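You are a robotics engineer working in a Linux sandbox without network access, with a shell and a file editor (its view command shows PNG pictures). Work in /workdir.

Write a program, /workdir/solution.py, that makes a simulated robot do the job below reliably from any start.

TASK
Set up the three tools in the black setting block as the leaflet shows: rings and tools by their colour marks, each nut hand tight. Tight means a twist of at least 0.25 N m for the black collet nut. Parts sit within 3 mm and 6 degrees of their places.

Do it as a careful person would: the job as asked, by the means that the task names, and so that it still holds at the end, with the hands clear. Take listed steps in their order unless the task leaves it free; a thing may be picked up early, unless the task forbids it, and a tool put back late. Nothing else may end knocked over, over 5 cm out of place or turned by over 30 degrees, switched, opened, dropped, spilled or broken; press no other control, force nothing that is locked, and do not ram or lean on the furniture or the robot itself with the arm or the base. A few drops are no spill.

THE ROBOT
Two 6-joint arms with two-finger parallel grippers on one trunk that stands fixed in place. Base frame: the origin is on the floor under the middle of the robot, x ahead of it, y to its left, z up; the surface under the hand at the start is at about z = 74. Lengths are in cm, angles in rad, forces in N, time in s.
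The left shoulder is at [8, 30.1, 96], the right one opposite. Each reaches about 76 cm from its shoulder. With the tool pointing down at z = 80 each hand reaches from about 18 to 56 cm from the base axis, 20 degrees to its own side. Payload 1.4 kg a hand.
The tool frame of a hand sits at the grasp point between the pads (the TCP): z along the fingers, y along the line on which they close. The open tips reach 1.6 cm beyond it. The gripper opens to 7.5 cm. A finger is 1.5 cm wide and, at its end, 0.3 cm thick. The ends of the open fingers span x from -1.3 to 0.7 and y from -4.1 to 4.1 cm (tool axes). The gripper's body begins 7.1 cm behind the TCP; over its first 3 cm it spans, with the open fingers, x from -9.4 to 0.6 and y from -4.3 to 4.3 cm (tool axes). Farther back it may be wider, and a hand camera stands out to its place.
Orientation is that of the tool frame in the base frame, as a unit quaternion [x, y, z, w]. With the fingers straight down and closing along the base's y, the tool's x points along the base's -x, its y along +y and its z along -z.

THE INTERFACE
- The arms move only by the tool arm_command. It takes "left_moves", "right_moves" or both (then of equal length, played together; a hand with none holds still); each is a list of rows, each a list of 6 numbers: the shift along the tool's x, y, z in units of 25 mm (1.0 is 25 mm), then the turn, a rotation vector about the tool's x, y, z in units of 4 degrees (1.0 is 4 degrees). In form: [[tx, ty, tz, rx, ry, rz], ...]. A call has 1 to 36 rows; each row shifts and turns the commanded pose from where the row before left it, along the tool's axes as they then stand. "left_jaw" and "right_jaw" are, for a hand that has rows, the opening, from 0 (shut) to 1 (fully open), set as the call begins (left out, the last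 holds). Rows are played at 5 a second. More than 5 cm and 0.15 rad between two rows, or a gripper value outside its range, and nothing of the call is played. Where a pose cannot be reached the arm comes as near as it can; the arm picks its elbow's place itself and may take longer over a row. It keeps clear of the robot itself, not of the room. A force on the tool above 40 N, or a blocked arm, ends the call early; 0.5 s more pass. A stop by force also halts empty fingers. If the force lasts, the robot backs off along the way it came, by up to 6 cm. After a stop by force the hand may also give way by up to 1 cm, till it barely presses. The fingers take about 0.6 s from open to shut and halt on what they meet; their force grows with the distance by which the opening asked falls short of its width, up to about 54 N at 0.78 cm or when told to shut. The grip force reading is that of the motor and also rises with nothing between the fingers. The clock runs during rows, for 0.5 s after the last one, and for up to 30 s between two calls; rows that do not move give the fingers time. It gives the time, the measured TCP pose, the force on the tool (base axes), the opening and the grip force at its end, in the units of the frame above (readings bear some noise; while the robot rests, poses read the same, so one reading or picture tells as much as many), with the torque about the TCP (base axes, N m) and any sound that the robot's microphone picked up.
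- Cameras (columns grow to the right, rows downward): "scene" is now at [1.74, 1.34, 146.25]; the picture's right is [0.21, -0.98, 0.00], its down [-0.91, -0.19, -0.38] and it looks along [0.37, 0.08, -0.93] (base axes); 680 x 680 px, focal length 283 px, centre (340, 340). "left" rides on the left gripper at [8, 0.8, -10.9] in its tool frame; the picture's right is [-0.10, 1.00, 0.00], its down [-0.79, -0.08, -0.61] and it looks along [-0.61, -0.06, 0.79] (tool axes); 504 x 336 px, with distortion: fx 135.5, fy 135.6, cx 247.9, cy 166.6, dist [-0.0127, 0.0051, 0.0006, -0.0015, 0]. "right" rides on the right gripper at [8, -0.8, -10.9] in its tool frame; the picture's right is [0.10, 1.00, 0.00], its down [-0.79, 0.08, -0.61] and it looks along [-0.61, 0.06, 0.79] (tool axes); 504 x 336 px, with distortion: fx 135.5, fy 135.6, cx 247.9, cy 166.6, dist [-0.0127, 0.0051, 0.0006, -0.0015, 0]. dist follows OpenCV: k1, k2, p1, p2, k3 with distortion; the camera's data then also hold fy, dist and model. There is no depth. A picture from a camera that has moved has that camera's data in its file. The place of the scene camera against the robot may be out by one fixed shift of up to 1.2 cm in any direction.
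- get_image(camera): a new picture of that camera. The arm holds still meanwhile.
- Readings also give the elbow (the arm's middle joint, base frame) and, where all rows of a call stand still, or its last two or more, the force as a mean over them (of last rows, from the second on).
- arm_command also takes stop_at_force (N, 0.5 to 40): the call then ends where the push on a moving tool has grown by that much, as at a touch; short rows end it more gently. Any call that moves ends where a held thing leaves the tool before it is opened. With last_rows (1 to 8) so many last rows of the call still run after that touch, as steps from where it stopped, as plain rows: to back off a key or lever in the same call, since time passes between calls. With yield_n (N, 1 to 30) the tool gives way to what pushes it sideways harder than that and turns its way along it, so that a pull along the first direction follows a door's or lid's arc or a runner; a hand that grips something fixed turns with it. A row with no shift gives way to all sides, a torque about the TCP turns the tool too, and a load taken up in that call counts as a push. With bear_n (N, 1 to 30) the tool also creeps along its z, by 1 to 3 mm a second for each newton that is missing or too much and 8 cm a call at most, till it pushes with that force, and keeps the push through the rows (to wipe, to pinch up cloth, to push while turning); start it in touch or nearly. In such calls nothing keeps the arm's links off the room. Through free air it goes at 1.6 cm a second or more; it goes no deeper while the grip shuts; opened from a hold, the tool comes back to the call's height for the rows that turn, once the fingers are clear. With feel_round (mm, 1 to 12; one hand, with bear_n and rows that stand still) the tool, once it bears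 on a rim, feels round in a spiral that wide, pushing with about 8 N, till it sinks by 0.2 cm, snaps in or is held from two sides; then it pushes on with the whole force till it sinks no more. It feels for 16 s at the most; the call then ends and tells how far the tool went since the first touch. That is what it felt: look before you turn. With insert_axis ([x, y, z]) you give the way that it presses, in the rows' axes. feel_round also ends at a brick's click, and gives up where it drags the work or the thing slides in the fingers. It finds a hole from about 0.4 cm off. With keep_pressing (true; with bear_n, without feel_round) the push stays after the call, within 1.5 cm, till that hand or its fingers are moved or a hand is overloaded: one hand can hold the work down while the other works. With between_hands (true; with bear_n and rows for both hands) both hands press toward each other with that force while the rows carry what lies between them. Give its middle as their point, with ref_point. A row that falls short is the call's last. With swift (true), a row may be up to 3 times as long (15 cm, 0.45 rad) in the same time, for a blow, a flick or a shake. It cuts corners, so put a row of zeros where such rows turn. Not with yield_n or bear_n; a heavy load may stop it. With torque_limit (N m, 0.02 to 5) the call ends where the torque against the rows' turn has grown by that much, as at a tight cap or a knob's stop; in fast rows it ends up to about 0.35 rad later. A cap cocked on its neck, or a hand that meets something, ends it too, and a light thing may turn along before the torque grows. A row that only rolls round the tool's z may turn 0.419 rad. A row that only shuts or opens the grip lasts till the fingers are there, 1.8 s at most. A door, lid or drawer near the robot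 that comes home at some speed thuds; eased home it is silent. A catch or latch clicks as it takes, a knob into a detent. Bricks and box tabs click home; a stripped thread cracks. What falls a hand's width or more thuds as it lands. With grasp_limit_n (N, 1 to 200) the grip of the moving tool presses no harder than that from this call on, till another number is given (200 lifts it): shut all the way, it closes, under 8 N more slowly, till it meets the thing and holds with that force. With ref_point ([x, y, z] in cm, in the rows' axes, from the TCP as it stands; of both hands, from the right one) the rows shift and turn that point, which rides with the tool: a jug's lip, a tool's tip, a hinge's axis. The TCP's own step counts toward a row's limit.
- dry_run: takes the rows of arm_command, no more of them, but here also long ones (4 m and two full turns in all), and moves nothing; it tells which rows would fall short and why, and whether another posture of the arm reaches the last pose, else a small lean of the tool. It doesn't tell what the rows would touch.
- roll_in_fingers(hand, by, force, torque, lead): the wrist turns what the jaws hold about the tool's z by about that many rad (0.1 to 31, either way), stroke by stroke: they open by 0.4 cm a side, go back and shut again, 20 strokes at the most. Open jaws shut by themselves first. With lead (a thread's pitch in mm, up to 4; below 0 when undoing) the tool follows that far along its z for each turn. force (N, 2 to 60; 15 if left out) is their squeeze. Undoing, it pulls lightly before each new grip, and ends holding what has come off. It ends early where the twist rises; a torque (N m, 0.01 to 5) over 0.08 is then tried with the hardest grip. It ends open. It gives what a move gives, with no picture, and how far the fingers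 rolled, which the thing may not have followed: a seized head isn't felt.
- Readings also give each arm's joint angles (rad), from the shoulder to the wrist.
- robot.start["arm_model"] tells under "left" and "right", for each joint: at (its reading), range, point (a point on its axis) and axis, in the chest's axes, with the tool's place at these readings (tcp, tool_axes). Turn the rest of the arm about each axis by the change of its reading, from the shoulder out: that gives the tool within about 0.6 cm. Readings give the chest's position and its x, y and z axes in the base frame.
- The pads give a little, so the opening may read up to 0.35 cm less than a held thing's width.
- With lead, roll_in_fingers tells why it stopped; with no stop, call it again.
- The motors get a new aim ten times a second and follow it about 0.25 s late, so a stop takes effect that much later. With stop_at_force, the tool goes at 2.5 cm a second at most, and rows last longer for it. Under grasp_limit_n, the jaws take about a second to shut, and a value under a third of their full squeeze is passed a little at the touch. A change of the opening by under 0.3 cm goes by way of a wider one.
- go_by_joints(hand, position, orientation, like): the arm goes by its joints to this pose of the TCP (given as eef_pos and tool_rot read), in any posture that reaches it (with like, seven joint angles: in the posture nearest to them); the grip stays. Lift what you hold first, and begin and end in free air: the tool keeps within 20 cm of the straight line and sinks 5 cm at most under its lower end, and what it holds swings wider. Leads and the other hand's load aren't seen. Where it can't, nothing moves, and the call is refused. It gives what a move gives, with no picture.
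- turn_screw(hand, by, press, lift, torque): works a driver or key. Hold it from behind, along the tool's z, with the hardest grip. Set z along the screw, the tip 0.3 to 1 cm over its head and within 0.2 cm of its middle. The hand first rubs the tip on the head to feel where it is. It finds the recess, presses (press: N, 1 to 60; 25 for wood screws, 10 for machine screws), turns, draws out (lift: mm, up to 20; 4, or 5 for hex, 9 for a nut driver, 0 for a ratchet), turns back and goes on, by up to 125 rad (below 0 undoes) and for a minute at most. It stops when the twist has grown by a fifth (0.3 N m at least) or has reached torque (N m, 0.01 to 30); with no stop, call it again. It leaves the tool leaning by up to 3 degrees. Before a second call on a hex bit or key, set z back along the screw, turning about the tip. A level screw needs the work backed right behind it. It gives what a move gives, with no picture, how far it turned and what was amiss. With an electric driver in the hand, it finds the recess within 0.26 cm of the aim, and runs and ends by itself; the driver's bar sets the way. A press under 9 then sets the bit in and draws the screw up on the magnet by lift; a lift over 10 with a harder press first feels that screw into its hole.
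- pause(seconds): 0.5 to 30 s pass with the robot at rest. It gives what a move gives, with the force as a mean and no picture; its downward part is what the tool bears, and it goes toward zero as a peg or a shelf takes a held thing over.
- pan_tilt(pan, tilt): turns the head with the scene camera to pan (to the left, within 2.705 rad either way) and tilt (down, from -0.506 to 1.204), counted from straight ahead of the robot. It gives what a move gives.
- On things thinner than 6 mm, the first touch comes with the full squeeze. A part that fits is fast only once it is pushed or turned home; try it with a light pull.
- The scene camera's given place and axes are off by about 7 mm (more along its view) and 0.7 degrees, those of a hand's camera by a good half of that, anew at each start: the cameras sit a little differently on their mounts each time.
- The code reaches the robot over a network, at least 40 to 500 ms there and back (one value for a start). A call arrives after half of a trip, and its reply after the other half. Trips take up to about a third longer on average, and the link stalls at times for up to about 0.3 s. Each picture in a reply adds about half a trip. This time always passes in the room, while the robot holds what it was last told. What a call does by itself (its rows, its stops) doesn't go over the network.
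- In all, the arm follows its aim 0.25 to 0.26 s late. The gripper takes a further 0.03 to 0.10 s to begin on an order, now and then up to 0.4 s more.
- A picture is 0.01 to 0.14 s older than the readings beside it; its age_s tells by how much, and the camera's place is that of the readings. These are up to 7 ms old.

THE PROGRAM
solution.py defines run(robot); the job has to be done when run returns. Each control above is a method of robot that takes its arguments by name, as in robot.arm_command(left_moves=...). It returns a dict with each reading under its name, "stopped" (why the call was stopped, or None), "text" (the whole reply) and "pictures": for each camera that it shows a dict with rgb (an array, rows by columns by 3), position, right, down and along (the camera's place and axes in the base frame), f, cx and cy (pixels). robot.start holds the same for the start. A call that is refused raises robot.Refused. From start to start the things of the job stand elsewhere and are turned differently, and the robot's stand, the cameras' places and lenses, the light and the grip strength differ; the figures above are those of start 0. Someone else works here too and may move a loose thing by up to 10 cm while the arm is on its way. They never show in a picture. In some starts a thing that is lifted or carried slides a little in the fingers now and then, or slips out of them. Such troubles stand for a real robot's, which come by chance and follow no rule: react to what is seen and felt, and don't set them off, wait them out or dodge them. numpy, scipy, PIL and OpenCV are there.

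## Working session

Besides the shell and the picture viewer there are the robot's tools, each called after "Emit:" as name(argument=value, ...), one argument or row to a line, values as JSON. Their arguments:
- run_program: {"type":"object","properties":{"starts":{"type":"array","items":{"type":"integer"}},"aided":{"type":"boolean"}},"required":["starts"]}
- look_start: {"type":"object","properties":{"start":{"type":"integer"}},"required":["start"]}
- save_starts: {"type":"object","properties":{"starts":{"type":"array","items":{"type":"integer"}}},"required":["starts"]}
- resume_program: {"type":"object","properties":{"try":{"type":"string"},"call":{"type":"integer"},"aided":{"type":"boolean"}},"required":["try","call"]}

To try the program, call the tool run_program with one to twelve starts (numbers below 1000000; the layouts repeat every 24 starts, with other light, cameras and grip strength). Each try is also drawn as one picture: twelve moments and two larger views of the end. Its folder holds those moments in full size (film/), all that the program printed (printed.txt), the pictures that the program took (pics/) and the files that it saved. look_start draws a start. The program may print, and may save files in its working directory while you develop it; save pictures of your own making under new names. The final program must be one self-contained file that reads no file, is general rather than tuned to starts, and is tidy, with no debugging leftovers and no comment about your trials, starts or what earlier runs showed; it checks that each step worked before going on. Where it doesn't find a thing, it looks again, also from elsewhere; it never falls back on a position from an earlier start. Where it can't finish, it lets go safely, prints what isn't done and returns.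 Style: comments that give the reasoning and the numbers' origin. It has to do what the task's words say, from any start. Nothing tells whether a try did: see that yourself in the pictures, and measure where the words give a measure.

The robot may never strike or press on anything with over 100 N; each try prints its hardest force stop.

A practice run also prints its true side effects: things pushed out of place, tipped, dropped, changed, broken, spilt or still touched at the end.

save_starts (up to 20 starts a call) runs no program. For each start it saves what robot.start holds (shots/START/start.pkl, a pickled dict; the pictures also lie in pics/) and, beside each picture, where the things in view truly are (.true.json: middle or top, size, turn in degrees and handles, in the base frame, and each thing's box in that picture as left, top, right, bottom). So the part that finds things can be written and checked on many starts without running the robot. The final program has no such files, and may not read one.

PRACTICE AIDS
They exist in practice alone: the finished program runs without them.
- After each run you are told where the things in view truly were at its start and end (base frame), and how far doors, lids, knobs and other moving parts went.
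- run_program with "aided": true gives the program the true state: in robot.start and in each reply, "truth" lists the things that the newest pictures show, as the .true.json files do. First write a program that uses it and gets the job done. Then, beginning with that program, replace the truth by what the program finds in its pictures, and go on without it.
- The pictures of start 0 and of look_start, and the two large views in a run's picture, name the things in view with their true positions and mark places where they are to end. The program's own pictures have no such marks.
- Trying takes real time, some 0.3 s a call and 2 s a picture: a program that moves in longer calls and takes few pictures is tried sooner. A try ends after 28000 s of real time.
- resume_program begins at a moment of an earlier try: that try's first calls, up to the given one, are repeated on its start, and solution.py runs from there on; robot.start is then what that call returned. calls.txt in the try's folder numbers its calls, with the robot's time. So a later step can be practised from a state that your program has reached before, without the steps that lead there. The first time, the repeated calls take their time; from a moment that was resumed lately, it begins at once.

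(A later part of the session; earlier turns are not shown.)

```bash
cd /workdir && wc -l src/*.py && cat mk.sh && cat src/a_*.py src/c_*.py
```

```text
   136 src/a_kin.py
   246 src/b_see.py
   217 src/c_arm.py
   280 src/d_parts.py
    19 src/dev_log.py
    84 src/dev_x.py
   233 src/e_bench.py
    30 src/exp1.py
    47 src/exp10.py
    12 src/exp11.py
    23 src/exp12.py
    26 src/exp13.py
    10 src/exp14.py
    23 src/exp15.py
    21 src/exp2.py
    25 src/exp3.py
    24 src/exp4.py
    20 src/exp5.py
    31 src/exp6.py
    20 src/exp7.py
    28 src/exp8.py
    21 src/exp9.py
   324 src/f_plan.py
   187 src/g_rig.py
   287 src/h_job.py
  2374 total
#!/bin/bash
cd /workdir; cat src/[a-h]_*.py src/dev_log.py src/dev_x.py "$@" > solution.py; python3 -c "import ast;ast.parse(open('solution.py').read())"
"""Set up three tools in the setting block as the leaflet shows: chucks, rings, collets, nuts, tools.

The arms read a few degrees off, so the block itself serves as the measure: each picture is fitted to its
edges, and the arms' errors are worked out from those fits. All poses are 4 x 4 matrices in that
corrected frame (cm, rad); most functions also take stacks of them.
"""
import cv2
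import numpy as np
from scipy.optimize import linear_sum_assignment
from scipy.spatial.transform import Rotation

HANDS = ("left", "right")
SIDE = {"left": 1.0, "right": -1.0}
EX, EY, EZ = np.eye(3)
TABLE = 74.0


class Trouble(Exception):
    """A step could not be done as planned."""


# ---------------------------------------------------------------------------------------------
# Poses and kinematics

def unit(v):
    return v / np.maximum(np.linalg.norm(v, axis=-1, keepdims=True), 1e-9)


def rot(v):
    return cv2.Rodrigues(np.asarray(v, float))[0]


def rotvec(R):
    return Rotation.from_matrix(R).as_rotvec()


def about(axis, angle):
    """The turn about the x, y or z axis (0, 1, 2)."""
    R, i, j = np.zeros(np.shape(angle) + (3, 3)), (axis + 1) % 3, (axis + 2) % 3
    c, s = np.cos(angle), np.sin(angle)
    R[..., axis, axis], R[..., i, i], R[..., j, j], R[..., j, i], R[..., i, j] = 1, c, c, s, -s
    return R


def pose(R=np.eye(3), p=np.zeros(3)):
    T = np.zeros(np.broadcast_shapes(np.shape(R)[:-2], np.shape(p)[:-1]) + (4, 4))
    T[..., :3, :3], T[..., :3, 3], T[..., 3, 3] = R, p, 1
    return T


def inv(T):
    return np.linalg.inv(T)


def apply(T, P):
    return np.asarray(P, float) @ T[..., :3, :3].swapaxes(-1, -2) + (T[:3, 3] if T.ndim == 2 else T[..., None, :3, 3])


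def shifted(T, by):
    return pose(T[..., :3, :3], T[..., :3, 3] + by)


def raised(T, height):
    return shifted(T, np.multiply.outer(height, EZ))


def spun(T, angle):
    """The pose turned about its own z."""
    return T @ pose(about(2, angle))


def nudged(T, x):
    """The pose turned about its own origin by x[:3] and shifted by x[3:], both in the outer frame."""
    return pose(rot(x[:3]) @ T[..., :3, :3], T[..., :3, 3] + x[3:])


def difference(A, B):
    """The nudge that takes pose B to pose A."""
    return np.r_[rotvec(A[:3, :3] @ B[:3, :3].T), A[:3, 3] - B[:3, 3]]


def attitude(heading, lean):
    """Tool axes with the closing line level and the fingers leaning out toward the heading."""
    return about(2, heading) @ about(1, np.pi - lean)


# The arm's links and joint ranges, from robot.start["arm_model"]. The TCP lies CRANK off the roll axis.
UPPER, FORE, FORE_RISE = 26.4, np.hypot(24.5, 6.0), np.arctan2(6.0, 24.5)
WRIST, HAND, CRANK = 7.4, 16.63, 4.4
SHOULDER = {hand: np.array([6.0, 30.0 * SIDE[hand], 96.0]) for hand in HANDS}
Q_LOW = np.array([-2.583, -1.536, 0.035, -1.536, 0.035, -2.059])
Q_HIGH = np.array([3.019, 2.059, 3.054, 1.536, 3.107, 2.059])


def chain(hand, q):
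    """Points and axes of the six joints, and the tool's pose."""
    s, q = SIDE[hand], np.moveaxis(q, -1, 0)
    R1 = about(2, -s * q[0])
    p2 = SHOULDER[hand] + 2.0 * R1[..., 0]
    p3 = p2 + UPPER * (R1 @ about(1, q[1]))[..., 2]
    p4 = p3 + FORE * (R1 @ about(1, q[1] + q[2] - np.pi / 2 - FORE_RISE))[..., 0]
    R4 = R1 @ about(1, q[1] + q[2] + q[3] - np.pi / 2)
    p5 = p4 + WRIST * R4[..., 0]
    R5 = R4 @ about(2, s * (q[4] - np.pi / 2))
    R = R5 @ about(0, -s * q[5]) @ about(1, np.pi / 2)
    points = np.array([p2 - 2.0 * R1[..., 0], p2, p3, p4, p5, p5])
    axes = np.array([-s * R1[..., 2], R1[..., 1], R1[..., 1], R1[..., 1], s * R4[..., 2], -s * R5[..., 0]])
    return points, axes, pose(R, p5 + HAND * R[..., 2] + CRANK * R[..., 0])


def forward(hand, q):
    return chain(hand, q)[2]


def inverse(hand, T):
    """Joint angles for a tool pose, with the elbow up; NaN beyond the arm's length."""
    s, R = SIDE[hand], T[..., :3, :3]
    x, y, z = np.moveaxis(T[..., :3, 3] - HAND * R[..., 2] - CRANK * R[..., 0] - SHOULDER[hand], -1, 0)
    heading = np.arctan2(y, x)
    L = about(2, -heading) @ R
    swing, pitch = np.arcsin(np.clip(L[..., 1, 2], -1, 1)), np.arctan2(-L[..., 2, 2], L[..., 0, 2])
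    r, h = np.hypot(x, y) - 2.0 - WRIST * np.cos(pitch), z + WRIST * np.sin(pitch)
    c = (r * r + h * h - UPPER ** 2 - FORE ** 2) / (2 * UPPER * FORE)
    bend = np.arccos(np.where(np.abs(c) <= 1, c, np.nan))
    lift, elbow = np.arctan2(r, h) - np.arctan2(FORE * np.sin(bend), UPPER + FORE * c), bend + FORE_RISE
    X = about(2, -swing) @ about(1, -pitch) @ L
    return np.stack([-s * heading, lift, elbow, pitch + np.pi / 2 - lift - elbow,
                     np.pi / 2 + s * swing, -s * np.arctan2(X[..., 2, 1], X[..., 1, 1])], axis=-1)


def leeway(q):
    """How far a posture is from the nearest joint's end (rad); negative where out of reach. With the elbow
    within 0.4 rad of straight the arm sways, and the wrist whips round near its ends."""
    low = np.maximum(Q_LOW, (-9, -9, FORE_RISE + 0.38, -9, 0.25, -9))
    high = np.minimum(Q_HIGH, (9, 9, 2.65, 9, np.pi - 0.25, 9))         # folded further, the arm meets its shoulder
    return np.nan_to_num(np.minimum(q - low, high - q).min(axis=-1), nan=-1.0)


# ---------------------------------------------------------------------------------------------
# The hands

OPEN = 7.5
# Edges of the left hand as its camera sees them (the right hand is the mirror image), triangulated at
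# several openings: which finger (0: the motor behind them), two ends, the way out along y, points.
# A finger's y counts outward from its pad.
HAND_EDGES = ((-1, (0.58, 0.28, 1.20), (0.56, 0.60, -0.51), 1, 6), (-1, (0.59, 0.63, -1.07), (0.59, 2.17, -4.73), 1, 14),
              (1, (0.56, 0.31, 1.22), (0.57, 0.61, -0.48), 1, 6), (1, (0.57, 0.67, -1.06), (0.57, 1.83, -3.84), 1, 10),
              (-1, (-1.18, 0.0, 0.84), (-3.73, 0.12, -2.12), -1, 14), (1, (-1.15, 0.0, 0.84), (-3.64, 0.14, -2.02), -1, 14),
              (0, (-3.70, 2.65, -10.06), (-3.76, 2.72, -13.51), 1, 8), (0, (-3.76, -2.75, -10.09), (-3.73, -2.75, -13.52), -1, 8))
# A finger's sections from the tip back: z, how far it reaches along -x, its thickness. Its front is at x = 0.6.
FINGER = ((1.6, 0.9, 0.3), (0.4, 1.55, 0.45), (-0.8, 2.6, 0.7), (-2.0, 3.65, 1.1), (-3.3, 4.8, 1.65),
          (-4.6, 9.4, 2.2), (-6.0, 9.4, 2.9))


def hand_outline(hand, opening):
    outline = Outline()
    for finger, a, b, out, n in HAND_EDGES:
        mirror, slide = np.array([1, (finger or 1) * SIDE[hand], 1]), abs(finger) * opening / 2 * EY
        outline.line((a + slide) * mirror, (b + slide) * mirror, n, out * EY * mirror, DARK)
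    return outline


def hand_pieces(opening):
    """Corners of the convex pieces of a hand that its own camera sees, in tool axes."""
    pieces = [np.array([(x, s * (opening / 2 + y), z) for z, back, thick in FINGER[k:k + 2]
                        for x in (0.6, -back) for y in (0, thick)])
              for s in (1, -1) for k in range(len(FINGER) - 1)]
    for (x0, x1), half, (z0, z1) in (((-1.0, 0.6), 4.0, (-7.1, -5.8)), ((-9.4, 0.0), 4.4, (-8.5, -7.0)),
                                     ((-7.0, -2.5), 2.8, (-15.5, -8.5))):
        pieces.append(np.array([(x, y, z) for x in (x0, x1) for y in (-half, half) for z in (z0, z1)]))
    return pieces


def hand_balls(hand, opening):
    """Balls (x, y, z, radius) that enclose a hand and its wrist. Those behind the fingers are 0.5 cm oversize."""
    z, back, thick = np.array(FINGER)[::-1].T
    balls = [(9.0, 0.8 * SIDE[hand], -12.2, 2.5), (-CRANK, 0, -12.0, 4.3), (-CRANK, 0, -HAND, 5.5), (-CRANK, 0, -20.0, 5.5)]
    balls += [(x, 0, -12.5, 1.7) for x in (1.0, 3.5, 6.0)]
    balls += [(x, y, -7.4, 2.1) for x in (-8.0, -CRANK, -0.8) for y in (-3, 0, 3)]
    for level in np.arange(1.35, -6.0, -0.7):
        reach, radius = np.interp(level, z, back), max(np.interp(level, z, thick) / 2, 0.25)
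        balls += [(x, s * (opening / 2 + radius), level, radius) for s in (1, -1)
                  for x in np.linspace(0.6 - radius, radius - reach, int(reach / (radius + 0.6)) + 2)]
    return np.array(balls)


# ---------------------------------------------------------------------------------------------
# What an arm's readings truly mean

# Unknowns of one arm and their spread: six joint offsets, the backlash of six joints, and a turn and
# shift each of the shoulder and of the tool. The shoulder's shift takes up the scene camera's error too.
ARM_SPREAD = np.r_[[0.035] * 6, [0.002] * 6, [0.02] * 3, [1.5] * 3, [0.01] * 3, [0.2] * 3]
# What these leave unexplained is about 0.2 degrees and 0.7 mm at the tool, and changes with the posture.
LOCAL_SPREAD = np.r_[[0.0035] * 3, [0.07] * 3]
# Friction lets each joint rest this far behind its command (rad), measured by stepping to and fro.
PLAY = np.radians([0.25, 0.75, 0.7, 0.5, 0.45, 0.4])
STIFFNESS = np.array([80.0, 80.0, 80.0, 10.0, 10.0, 10.0])             # N m per rad, from the sag under a chuck


def lever(point):
    """Carries a small turn and shift (see `nudged`) to a place that lies `point` away."""
    A = np.eye(6)
    A[3:, :3] = np.cross(np.eye(3), point).T
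    return A


def between(A, B, step, turn):
    """Poses on the straight way from A (left out) to B."""
    d = difference(B, A)
    n = int(max(np.linalg.norm(d[3:]) / step, np.linalg.norm(d[:3]) / turn)) + 1
    return [nudged(A, d * k / n) for k in range(1, n + 1)]


def reading(reply, hand):
    return pose(Rotation.from_quat(reply[hand + "_tool_rot"]).as_matrix(), reply[hand + "_eef_pos"])


class Arm:
    def __init__(self, hand, start):
        self.hand = hand
        self.shoulder = pose(p=SHOULDER[hand])
        self.aim = reading(start, hand)
        self.mount = self.given_mount = inv(self.aim) @ Shot(start["pictures"][hand]).C
        self.theta, self.covariance = np.zeros(24), np.diag(ARM_SPREAD ** 2)
        self.sightings = []
        self.way = np.zeros(6)                # -1 to 1: the way each joint last moved
        self.bias, self.play = np.zeros(6), PLAY.copy()
        self.force, self.exerted = np.zeros(3), np.zeros(3)             # asked of the hand, and so far ramped up
        self.part, self.hold = None, None     # what the hand holds, and its pose in tool axes
        self.widths = None                    # the least and the most that it can measure between the pads
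        self.taken = None                     # the pose and place that it came from, and the tool's pose there
        self.failed = []                      # tool poses at which a grasp has come to nothing
        self.read(start)
        self.wanted, self.local, self.local_q = self.q, np.zeros(6), self.q

    def read(self, reply):
        self.q = np.delete(reply[self.hand + "_joint angles"], 2)       # the third reading is always zero
        self.opening = reply[self.hand + "_opening"]

    def read_off(self, shot):
        """The arm may creep on by a few mm after a call. A picture's given pose tells the readings of its own time."""
        q = inverse(self.hand, shot.C @ inv(self.given_mount))
        self.q = q if np.abs(q - self.q).max() < 0.1 else self.q

    def holds(self, margin):
        return self.widths[0] - margin < self.opening < self.widths[1] + margin

    def stretch(self, q, force):
        """How far each joint's spring is stretched when the hand exerts this force."""
        points, axes, T = chain(self.hand, q)
        return np.cross(axes, T[:3, 3] - points) @ force / 100 / STIFFNESS

    def target(self, way):
        """The pose to command for the wanted readings. Each joint is led by its sag, by its play in this way,
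        and by the stretch that gives the force asked of the hand."""
        lead = self.bias + self.play * way + self.stretch(self.wanted, self.exerted)
        return forward(self.hand, np.clip(self.wanted + lead, Q_LOW, Q_HIGH))

    def commands(self, route):
        """Commanded poses, from the present one on, for as much of a route as one call holds. That much is
        taken off the route."""
        poses = [self.aim]
        while route and len(poses) < 33:
            self.way = np.clip(self.way + (route[0] - self.wanted) / 0.0015, -1, 1)
            self.exerted = self.exerted + np.clip(self.force - self.exerted, -2.0, 2.0)    # 2 N a row is gentle
            self.wanted = route.pop(0)
            poses += between(poses[-1], self.target(self.way), 4.8, 0.145)      # just within a row's limits
        return poses

    def route(self, poses):
        """The readings for a list of true poses."""
        route, way, last = [], self.way, self.wanted
        for T in poses:
            q = self.joints(T, way)
            if not (np.all(q > Q_LOW) and np.all(q < Q_HIGH)):
                raise Trouble("a pose lies beyond the %s arm's reach" % self.hand)
            way = np.clip(way + (q - last) / 0.0015, -1, 1)
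            last = self.joints(T, way)
            route.append(q if np.isnan(last).any() else last)
            last = route[-1]
        return route

    def feel_friction(self):
        """After a move in free air, put what each joint fell short down to its sag and its play."""
        short = (self.wanted - self.q) * (np.abs(self.way) > 0.99)
        self.bias = np.clip(self.bias + 0.75 * short, -0.045, 0.045)
        self.play = np.clip(self.play + 0.15 * short * self.way, 0.4 * PLAY, 2 * PLAY)
        self.wanted = self.q

    def ends(self, theta):
        base = self.shoulder @ pose(rot(theta[12:15]), theta[15:18]) @ inv(self.shoulder)
        return base, pose(rot(theta[18:21]), theta[21:24])

    def model(self, q, way, theta):
        """The tool's true pose by the model, and how it changes with the unknowns."""
        points, axes, T = chain(self.hand, q + theta[:6] + theta[6:12] * way)
        base, tool = self.ends(theta)
        T, points, axes = base @ T @ tool, apply(base, points), axes @ base[:3, :3].T
        joints = np.hstack([axes, np.cross(axes, T[:3, 3] - points)]).T
        return T, np.hstack([joints, joints * way, lever(T[:3, 3] - points[0]), np.kron(np.eye(2), T[:3, :3])])

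    def local_at(self, q):
        """The last picture's leftover error holds for postures within about 0.4 rad of its own."""
        return self.local * np.exp(-np.sum((q - self.local_q) ** 2) / 0.4 ** 2)

    def true(self, q=None):
        q = self.q if q is None else q
        return nudged(self.model(q, self.way, self.theta)[0], self.local_at(q))

    def roughly(self, q):
        """True poses for a stack of readings, to within 2 mm."""
        base, tool = self.ends(self.theta)
        return base @ forward(self.hand, q + self.theta[:6]) @ tool

    def forearm(self, q):
        """Four points on the outer half of the forearm, for a stack of readings."""
        elbow, wrist = chain(self.hand, q + self.theta[:6])[0][2:4]
        return apply(self.ends(self.theta)[0], np.linspace(elbow, wrist, 7)[3:])

    def joints(self, T, way=0.0):
        """The readings at which the tool truly stands at T; NaN beyond the arm's length."""
        base, tool = self.ends(self.theta)
        offsets = self.theta[:6] + self.theta[6:12] * way
        q = inverse(self.hand, inv(base) @ T @ inv(tool)) - offsets
        if T.ndim == 2 and not np.isnan(q).any():
            q = inverse(self.hand, inv(base) @ nudged(T, -self.local_at(q)) @ inv(tool)) - offsets
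        return q

    def camera(self):
        """The belief about the camera's pose, and its covariance."""
        J, T = self.model(self.q, self.way, self.theta)[1], self.true()
        A = lever(T[:3, :3] @ self.mount[:3, 3])
        return T @ self.mount, A @ (J @ self.covariance @ J.T + np.diag((1.5 * LOCAL_SPREAD) ** 2)) @ A.T

    def learn(self, C, covariance):
        """Take in a measured camera pose, and fit the unknowns anew to all that has been measured."""
        T = C @ inv(self.mount)
        A = lever(T[:3, 3] - C[:3, 3])
        local = np.diag(LOCAL_SPREAD ** 2)
        self.sightings = self.sightings[:8] + self.sightings[8:][-50:]  # the first ones span the whole bench
        self.sightings.append((self.q, self.way.copy(), T, np.linalg.inv(A @ covariance @ A.T + local)))
        for _ in range(2):
            H, g = np.diag(ARM_SPREAD ** -2.0), -self.theta / ARM_SPREAD ** 2
            for k, (q, way, seen, information) in enumerate(self.sightings):
                predicted, J = self.model(q, way, self.theta)
                r = difference(seen, predicted)
                weight = 1 / (1 + r @ information @ r / 30) if len(self.sightings) > 8 else 1.0
                H += weight * J.T @ information @ J
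                g += weight * J.T @ information @ r
            self.covariance = np.linalg.inv(H)
            self.theta = self.theta + self.covariance @ g
        left_over = difference(T, self.model(self.q, self.way, self.theta)[0])
        self.local, self.local_q = local @ self.sightings[-1][3] @ left_over, self.q
```

```bash
cd /workdir && cat src/g_*.py src/h_*.py
```

```text
# ---------------------------------------------------------------------------------------------
# Moving and looking

def hand_pose(hand, x, y, z, heading, lean):
    """A tool pose, given for the left hand in cm and degrees and mirrored for the right."""
    return pose(attitude(np.radians(heading) * SIDE[hand], np.radians(lean)), (x, y * SIDE[hand], z))


FACING_WALL, PARKED = (46, 48, 114, 25, 72), (38, 62, 112, 45, 60)
# Six views of its half of the bench for each hand, high enough to clear the tallest tool. The right hand takes
# each row of three in reverse, so that the hands stay 58 cm apart.
VIEWS = (((34, 52, 100, 30, 8), (32, 30, 100, 0, 8), (34, 10, 100, -30, 8)),
         ((52, 8, 100, -15, 27), (56, 30, 100, 0, 27), (52, 50, 100, 10, 27)))
PRELOAD = np.array([0.007, 0.012, 0.012, 0.012, 0.01, 0.01])           # rad; about the joints' play


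class Rig:
    def __init__(self, robot):
        self.robot, self.reply = robot, robot.start
        self.arms = [Arm(hand, robot.start) for hand in HANDS]
        self.bench = None

    def take(self, reply):
        self.reply = reply
        for arm in self.arms:
            arm.read(reply)

    def play(self, routes, jaw=None, free=True, **options):
        """Play routes of joint readings, keyed by arm. In free air the joints' friction is learnt anew.
        A stop is trouble, unless a torque limit asks for it and the nut holds or slips in the fingers."""
        routes = {arm: list(route) for arm, route in routes.items()}
        while any(routes.values()):
            paths = {arm: arm.commands(route) for arm, route in routes.items()}
            for arm, path in paths.items():
                poses = np.array(path + path[-1:] * (max(map(len, paths.values())) - len(path)))
                steps, arm.aim = inv(poses[:-1]) @ poses[1:], poses[-1]
                options[arm.hand + "_moves"] = np.c_[steps[:, :3, 3] / 2.5, np.degrees(rotvec(steps[:, :3, :3])) / 4].tolist()
                if jaw is not None:
                    options[arm.hand + "_jaw"] = float(np.clip(jaw / OPEN, 0, 1))
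            try:
                self.take(self.robot.arm_command(**options))
                stopped = next((key for key in self.reply if "out of reach" in key), self.reply["stopped"])
            except self.robot.Refused as refusal:
                stopped = "refused: %s" % refusal
            if stopped and "torque_limit" in options and ("torque" in stopped or "left the tool" in stopped):
                for arm in self.arms:                                   # both are now told to stay as they stand
                    arm.aim, arm.wanted, arm.exerted = reading(self.reply, arm.hand), arm.q, np.zeros(3)
                return
            if stopped:
                self.regain()
                raise Trouble(stopped)
        for arm in routes if free else ():
            if np.linalg.norm(difference(arm.true(arm.wanted), arm.true())[3:]) > 3.0:      # it trails by 1.5 cm at most
                self.regain()
                raise Trouble("the %s hand has met something" % arm.hand)
            arm.feel_friction()

    def by_joints(self, arm, T):
        """Command a pose in one move. Tells whether the robot took the order."""
        try:
            self.take(self.robot.go_by_joints(
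                hand=arm.hand, position=T[:3, 3].tolist(), like=np.insert(arm.q, 2, 0).tolist(),
                orientation=Rotation.from_matrix(T[:3, :3]).as_quat().tolist()))
        except self.robot.Refused:
            return False
        arm.aim = T
        return True

    def regain(self):
        """Rows count from the pose last commanded, and after a stop that is known only roughly. Sending each
        arm to where it stands, or failing that a little out and up, makes it known again."""
        for arm in self.arms:
            arm.force = arm.exerted = arm.force * (arm.opening > 0.3)
            arm.aim, arm.wanted = reading(self.reply, arm.hand), arm.q
            any(self.by_joints(arm, T) for T in shifted(arm.target(0.0), np.outer((0, 3), EX + EZ)))
            arm.wanted = arm.q

    def wait(self, arm, rows, **options):
        self.play({arm: [arm.wanted] * rows}, free=False, **options)

    def go(self, arm, *goals, step=1.5, **options):
        """Straight on through the goals (true poses), slowing down at the last."""
        poses = [arm.true(arm.wanted)]
        for T in goals:
            poses += between(poses[-1], T, step, 0.085)
        d = difference(poses[-2], poses[-1])
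        self.play({arm: arm.route(poses[1:-1] + [nudged(poses[-1], d * share) for share in (0.35, 0.08, 0.0)])}, **options)

    def lift(self, arm, T):
        """A short way up to T. An arm that ends a call of rows 0.21 rad behind its command counts as blocked,
        and far out it trails that much when it has lifted a chuck. There it goes by its joints."""
        q = arm.route([T])[0]
        if np.abs(arm.stretch(q, arm.force)).sum() < 0.14 or T[2, 3] < arm.true()[2, 3]:
            return self.go(arm, T, step=1.0, free=False)
        arm.way, arm.wanted, arm.exerted = np.sign(q - arm.wanted), q, arm.force
        stopped = self.reply["stopped"] if self.by_joints(arm, arm.target(arm.way)) else "the lift was refused"
        if stopped:
            self.regain()
            raise Trouble(stopped)

    def creep(self, arm, T, tolerance=np.inf):
        """Come to T with each joint arriving from the side from which it will go on downward. That way
        the friction acts alike each time, and the tool comes to rest within about 0.6 mm."""
        way = np.where(arm.joints(raised(T, -2)) < arm.joints(T), -1.0, 1.0)
        for _ in range(4):
            q = arm.route([T])[0]
            self.play({arm: [q - share * way * PRELOAD for share in (1, 1, 0.9, 0.55, 0.25, 0.07, 0)]})
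            if np.linalg.norm(difference(T, arm.true())[3:] * (1, 1, 0.5)) < tolerance:
                break

    def swing(self, *poses):
        """Both arms at once, high over the bench."""
        goals = {arm: drawn_in(arm, hand_pose(arm.hand, *T)) for arm, T in zip(self.arms, poses)}
        self.play({arm: paced(arm, [arm.wanted, q]) for arm, q in goals.items() if q is not None}, OPEN)

    def travel(self, arm, T, jaw=None):
        """To a pose by a clear way, with the other arm parked."""
        other = self.arms[arm is self.arms[0]]
        if np.linalg.norm(T[:3, 3] - hand_pose(arm.hand, *PARKED)[:3, 3]) > 1:
            self.park(other)
        balls = hand_balls(arm.hand, max(arm.opening, jaw or 0))
        if arm.part:
            skin = apply(arm.hold, arm.part.shape.skin[::len(arm.part.shape.skin) // 100 + 1])
            balls = np.vstack([balls, np.c_[skin, np.full(len(skin), 0.1)]])
        self.play({arm: find_way(arm, arm.route([T])[0], self.bench.space([arm.part]), balls)}, jaw)

    def park(self, arm):
        T = hand_pose(arm.hand, *PARKED)
        if np.linalg.norm(arm.true()[:3, 3] - T[:3, 3]) > 5:
            self.travel(arm, T)

    def picture(self, camera):
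        return Shot(self.robot.get_image(camera=camera)["pictures"][camera])

    def locate(self, shot, prior):
        """Fit a picture to the bench, leaving out what the parts hide. See `fit_camera`."""
        clear = shot.clear
        shot.hide(apply(part.T, part.shape.skin[::5]) for part in self.bench.parts)
        fit = fit_camera(shot, self.bench.outline(shot.C[:3, 3]), shot.C, prior)
        shot.clear = clear
        return fit

    def look(self, arm, again=True):
        """A picture by this hand's camera. The arm learns from it where it truly is."""
        shot = self.picture(arm.hand)
        arm.read_off(shot)
        shot.C, prior = arm.camera()
        shot.hide(apply(arm.true(), P) for P in hand_pieces(arm.opening))
        shot.balance()
        if arm.part:
            arm.part.T = arm.true() @ arm.hold
        x, covariance, share = self.locate(shot, prior)
        shot.located = share > 0.35
        if shot.located:
            # The arm's own belief went into the fit; take it out again, or it would count twice.
            wide = np.linalg.inv(np.linalg.inv(covariance) - 0.96 * np.linalg.inv(prior))
            arm.learn(nudged(shot.C, wide @ np.linalg.solve(covariance, x)), wide)
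            shot.C = arm.camera()[0]
        elif again:                           # the hand may still be swaying, which the readings don't show
            self.take(self.robot.pause(seconds=2.0))
            return self.look(arm, again=False)
        return shot

    def begin(self):
        """Find the block, and measure how each hand's camera sits by the dark fingers against the plain wall."""
        self.swing(FACING_WALL, FACING_WALL)
        for arm in self.arms:
            shot = self.picture(arm.hand)
            shot.image /= np.median(shot.image)
            prior = np.diag([0.005] * 3 + [0.45] * 3) ** 2
            arm.mount = nudged(arm.mount, fit_camera(shot, hand_outline(arm.hand, arm.opening), arm.mount, prior)[0])
        self.robot.pan_tilt(pan=0.0, tilt=1.0)

    def survey(self, variant=0):
        """Look the whole bench over, from raised hands. Each variant moves the hands' views by a few cm."""
        scene = self.picture("scene")
        scene.balance()
        self.bench = self.bench or Bench(find_block(scene))
        scene.C = nudged(scene.C, self.locate(scene, np.diag([0.015] * 3 + [1.5] * 3) ** 2)[0])
        shots, shift = [scene], ((0, 0, 0, 0, 0), (5, -6, -2, -10, 8), (-2, 5, -2, 10, 0))[variant % 3]
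        for row in VIEWS:
            for left, right in zip(row, row[::-1]):
                self.swing(np.add(left, shift), np.add(right, shift))
                shots += [shot for shot in map(self.look, self.arms) if shot.located]
        self.bench.take_in(shots)


# ---------------------------------------------------------------------------------------------
# The job

THREAD = np.radians(1460)                     # a nut runs down 0.6 cm in this turn, after dropping 0.2 cm onto its thread
# The torque reading holds up to 0.15 N m of the joints' friction, so this leaves 0.4 for the 0.25 asked.
TIGHT = 0.55
ATTEMPTS = 22                                 # each slip or surprise costs one
# Parts find their way in from 0.3 cm off. One that catches is tried again by that much ahead or aside, and
# further along the view, which is the least sure way.
PECKS = ((0, 0), (0.3, 0), (-0.3, 0), (0, 0.3), (0, -0.3), (0.6, 0), (-0.6, 0))


class Job(Rig):
    def see_again(self, arm, part):
        """Fit a part anew from over it; where that is unsure, as behind the block, also from 7 cm higher."""
        fits, over = [settled(part.shape, part.T, [self.look(arm)], 0.35)], arm.wanted
        if fits[0][1] < 1:
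            self.play({arm: paced(arm, [over, lifted(arm, over, arm.true()[2, 3] + 7, 0)])})
            fits.append(settled(part.shape, part.T, [self.look(arm)], 0.35))
            self.play({arm: paced(arm, [arm.wanted, over])})
        T, score = max(fits, key=lambda fit: fit[1])
        if score < (1.0 if part.shape is CHUCK else 0.7):               # a chuck's evidence is faint anyway
            self.bench.miss(part)
            raise Trouble("the %s isn't where it was seen" % part.shape.name)
        return T

    def fetch(self, move):
        """Take the part. Returns False where it stands a little otherwise than planned for."""
        arm, part, shape = move.arm, move.part, move.part.shape
        arm.failed.append(move.grip())        # till it has worked
        self.travel(arm, raised(move.grip(), shape.hover), move.opening)
        self.creep(arm, raised(move.grip(), shape.hover))
        if part.place and shape is not CHUCK:
            self.look(arm)
        else:
            before, part.T = part.T, self.see_again(arm, part)
            d = difference(part.T, before)
            if np.linalg.norm(d[3:]) > 1.0 or np.linalg.norm(d[:3]) > 0.25:
                arm.failed.pop()
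                return False
        G = move.grip()
        self.go(arm, raised(G, shape.hover - 0.7), G)
        short = np.linalg.norm(difference(G, arm.true())[3:])
        if short > 1.3:                       # friction leaves it 0.6 cm short at most
            raise Trouble("the fingers have come down on something by the %s" % shape.name)
        if short > 0.25:
            self.creep(arm, G, 0.2)
        self.wait(arm, 8, jaw=0, grasp_limit_n=shape.squeeze)
        arm.widths = move.widths
        if not arm.holds(0.45):
            self.bench.miss(part)
            raise Trouble("the fingers missed the %s" % shape.name)
        arm.failed.pop()
        # A collet looks much the same on its head, but its head reads 2.35 cm between the pads and its foot 1.95.
        if shape is COLLET and not lies(part.T) and not part.place and (arm.opening < 2.18) == (part.T[2, 2] > 0):
            part.T = moved(shape, part.T, np.r_[np.pi * EY, 0, 0, 0])
            self.let_go(arm, shape)
            return False
        part.T = skewed(shape, part.T, move.skew)
        arm.part, arm.hold, arm.taken = part, centred(inv(arm.true()) @ part.T), (part.T, part.place, arm.true())
        arm.force, part.place, part.home = shape.weight * EZ, None, False
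        self.lift(arm, raised(G, rise_over(shape, part.T)))
        return True

    def check_hold(self, arm):
        if not arm.holds(0.6):
            raise Trouble("the %s has slipped from the fingers" % arm.part.shape.name)

    def bring(self, arm, goal, place):
        """Carry the part to over its goal, and see there how it lies in the fingers. Returns the goal, turned
        about its axis to where the arm has the least strain."""
        shape, rise = arm.part.shape, rise_over(arm.part.shape, goal)
        goals = spun(goal, HEADINGS[list(spins(shape))])
        space = self.bench.space([arm.part] + (self.bench.stack(place) if place else []))
        self.check_hold(arm)
        costs = strain(arm, goals @ inv(arm.hold), rise, space, shape.opening)
        if np.isinf(costs.min()):
            raise Trouble("the %s can't be put down as it is held" % shape.name)
        goal = goals[np.argmin(costs)]
        over = raised(goal @ inv(arm.hold), rise)
        self.travel(arm, over)
        self.creep(arm, over)
        self.check_hold(arm)
        shot = self.look(arm)
        arm.hold = in_hand(shape, arm.true(), arm.hold, shot)
        return goal

    def sink(self, arm, aim, height):
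        """Lower the part to this height over the aim, and tell how high it has stayed. The soft arm trails by
        up to 0.4 cm, and presses only 8 N for each cm."""
        self.go(arm, raised(aim @ inv(arm.hold), height), step=0.6, free=False)
        self.check_hold(arm)
        return (arm.true() @ arm.hold)[2, 3] - aim[2, 3]

    def enter(self, arm, aim, gate):
        """Get the part past a height at which it may catch. Where it does, it is lifted and tried a little
        aside. Returns the aim that has worked, or None."""
        across = arm.true()[:3, 1] * (1, 1, 0)
        for ahead, aside in PECKS:
            entry = shifted(aim, ahead * np.cross(across, EZ) + aside * across)
            self.lift(arm, raised(entry @ inv(arm.hold), gate + 0.7))
            self.creep(arm, raised(entry @ inv(arm.hold), gate + 0.5), 0.12)
            height = self.sink(arm, entry, gate - 1.0)
            if gate - 0.55 < height < gate - 0.3:                       # friction alone may hold it back that much
                height = self.sink(arm, entry, gate - 1.4)
            if height <= gate - 0.55:
                return entry
        return None

    def lower(self, arm, goal, place):
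        """Lower the part gate by gate, and tell whether it can be let go. Past the first gate it can't
        stray any more, and often finds its way home better without the fingers."""
        shape, aim = arm.part.shape, goal
        into_stand = [2.5] if shape.slim and not lies(goal) else []
        for k, gate in enumerate([gate - shape.seat for gate in shape.gates] if place else into_stand):
            aim = self.enter(arm, aim, gate)
            if aim is None and k == 0:
                self.lift(arm, raised(goal @ inv(arm.hold), rise_over(shape, goal)))
            if aim is None:
                return k > 0
        # The fingertips would reach the chuck's nose before a collet is home; it drops the last 0.5 cm.
        end = 0.5 if place and shape is COLLET else -0.1
        twists = (0, 0.1, -0.1, 0.2, -0.2, 0.3, -0.3) if place and shape is CHUCK else (0,)      # till its flats pass the lugs
        for twist, urge in [(0, 0)] + [(twist, 0.4) for twist in twists]:
            if self.sink(arm, spun(aim, twist), end - urge) < end + 0.45:
                break
        return True

    def let_go(self, arm, shape):
        """Hand the weight over, let the arm's springs relax so that it doesn't jump, open, and rise."""
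        arm.force = np.zeros(3)
        self.go(arm, arm.true(), free=False)
        self.wait(arm, 3, jaw=arm.widths[1] + 2)
        arm.part = None
        self.go(arm, raised(arm.true(), shape.hover))

    def inspect(self, part, shot):
        """See that a part is in its place, and how high. One that isn't there has to be found anew."""
        seat = self.bench.seat(part.shape, part.place)
        height, score = standing(part.shape, seat, [shot])
        if score < 0.6 * part.shape.sure:     # the part underneath hides some of its outline
            self.bench.parts.remove(part)
            raise Trouble("the %s isn't in the %s place" % (part.shape.name, part.place))
        part.sit(part.place, seat, height)

    def put(self, arm, goal, place):
        part = arm.part
        if not any(self.lower(arm, self.bring(arm, goal, place), place) for _ in range(2)):
            raise Trouble("the %s doesn't go home" % part.shape.name)
        part.T, part.place = goal, place
        self.let_go(arm, part.shape)
        if place:
            self.inspect(part, self.look(arm))

    def tighten(self, nut):
        """Run the nut down stroke by stroke, the hand circling it, then twist it tight."""
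        stack = self.bench.stack(nut.place)
        # Round a tool, the gripper's body clears the tip from a lean of 40 degrees on.
        leans = LEANS[(LEANS > 0.7) | (stack[-1] is nut)]
        arm, lean, first, last = best_stroke(self.arms, nut.T[:3, 3], self.bench.space(stack), leans[leans < 1.0])

        def grip(heading):
            sunk = 0.2 + 0.6 * min(nut.turned / THREAD, 1.0)
            return shifted(NUT.grasp(heading, lean), self.bench.seat(NUT, nut.place)[:3, 3] - sunk * EZ)

        def circle(start, end, pause, **options):
            headings = np.linspace(start, end, int(abs(end - start) / 0.125) + 2)[1:]
            self.play({arm: [arm.wanted] * pause + arm.route([grip(h) for h in headings] + [grip(end)])}, **options)

        def heading_now():
            return np.arctan2(-arm.true()[0, 1], arm.true()[1, 1])

        def torque():
            return self.reply[arm.hand + "_ft_torque"][2]

        back, start = pose(p=-5 * EZ), (first + last) / 2 + 0.25
        self.travel(arm, grip(start) @ back, NUT.opening)
        self.look(arm)
        self.go(arm, grip(start))
        snug, nut.tight = nut.turned > THREAD, False
        while not nut.tight and nut.turned < 2 * THREAD:
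            # To run it down, 0.6 cm short of the nut's width gives some 40 N, which slips before harm is done.
            self.wait(arm, 4, jaw=0 if snug else NUT.width - 0.6, grasp_limit_n=200)
            if abs(arm.opening - NUT.width) > 0.45:
                raise Trouble("the fingers missed the nut")
            if snug:
                for heading in start - 0.05 * np.arange(1, 15):         # the torque grows by 0.13 N m a step
                    self.play({arm: arm.route([grip(heading)] * 2)}, free=False)
                    nut.tight = torque() > TIGHT
                    if nut.tight:
                        break
            else:
                arm.force = (-1.0 if nut.turned else -3.0) * EZ         # a light push makes the thread catch
                circle(start, last, 0, free=False, torque_limit=0.25)
            snug, arm.force = not snug and (self.reply["stopped"] or torque() > 0.22), np.zeros(3)
            nut.turned += start - heading_now()
            if snug or nut.tight:
                self.go(arm, nudged(arm.true(), np.r_[0.07 * EZ, 0, 0, 0]), free=False)     # unwind before opening
            start = (first + last) / 2 + 0.25 if snug or nut.tight else first
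            circle(heading_now(), start, 3, jaw=NUT.opening)
        self.go(arm, grip(start) @ back)
        self.regain()
        nut.tight = nut.tight and nut.turned > 0.85 * THREAD            # any sooner, it has only jammed
        if not nut.tight:
            raise Trouble("the %s nut doesn't get tight" % nut.place)
        nut.T = raised(self.bench.seat(NUT, nut.place), -0.8)
        if stack[-1] is not nut:
            self.inspect(stack[-1], self.look(arm))

    def put_back(self, arm):
        """Return the part to where it was taken from. If need be, the hand just goes back to where it took it."""
        part, (T, place, G) = arm.part, arm.taken
        try:
            self.put(arm, T, place)
        except Trouble:
            if arm.part and arm.opening > 0.3:
                self.travel(arm, raised(G, rise_over(part.shape, T)))
                self.go(arm, G, step=0.6, free=False)
                self.let_go(arm, part.shape)

    def withdraw(self):
        """Empty the hands, and park them."""
        for arm in self.arms:
            if arm.part and arm.opening > 0.3:
                self.put_back(arm)
            if arm.part or arm.opening < OPEN - 0.5:
                lost, arm.part, arm.force = arm.part, None, np.zeros(3)
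                self.bench.parts = [part for part in self.bench.parts if part is not lost]
                self.wait(arm, 3, jaw=arm.opening + 2)
            if arm.true()[2, 3] < TABLE + 15:   # a part that has slipped may stand or lie anywhere near
                self.play({arm: paced(arm, [arm.wanted, lifted(arm, arm.wanted, TABLE + 16, 0)])})
            self.park(arm)

    def do(self, step):
        """One step of the leaflet, for all three places."""
        for _ in range(12):
            for nut in self.bench.parts:
                if nut.shape is NUT and nut.done and not nut.tight:
                    self.tighten(nut)
            move = next_move(self.bench, self.arms, step)
            if move is None:
                return
            if self.fetch(move):
                self.put(move.arm, move.goal, move.place)
        raise Trouble("the %ss don't get to their places" % step)

    def work(self, attempt):
        """Look at how things stand, and do whatever of the leaflet is left."""
        if self.bench:
            self.withdraw()
        else:
            self.begin()
        self.survey(attempt)
        for step in STEPS:
            self.do(step)
        for nut in self.bench.parts:          # a collet chuck is tightened with the tool in: make sure of each
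            if nut.shape is NUT:
                self.tighten(nut)

    def undone(self):
        """What is left to do, in words."""
        if not self.bench:
            return ["everything"]
        return (["the %s of the %s place" % (step, colour) for colour in COLOURS for step in STEPS
                 if not self.bench.has(step, colour)]
                + ["tightening the %s nut" % nut.place for nut in self.bench.parts
                   if nut.shape is NUT and nut.done and not nut.tight])


def run(robot):
    job = Job(robot)
    for attempt in range(ATTEMPTS):
        try:
            job.work(attempt)
            if not job.undone():
                break
        except Trouble as trouble:
            print("Looking again:", trouble)
    for _ in range(3):
        try:
            job.withdraw()
            break
        except Trouble as trouble:
            print("Withdrawing again:", trouble)
    print("Not done: " + ", ".join(job.undone()) if job.undone() else "All three tools are set up.")
```

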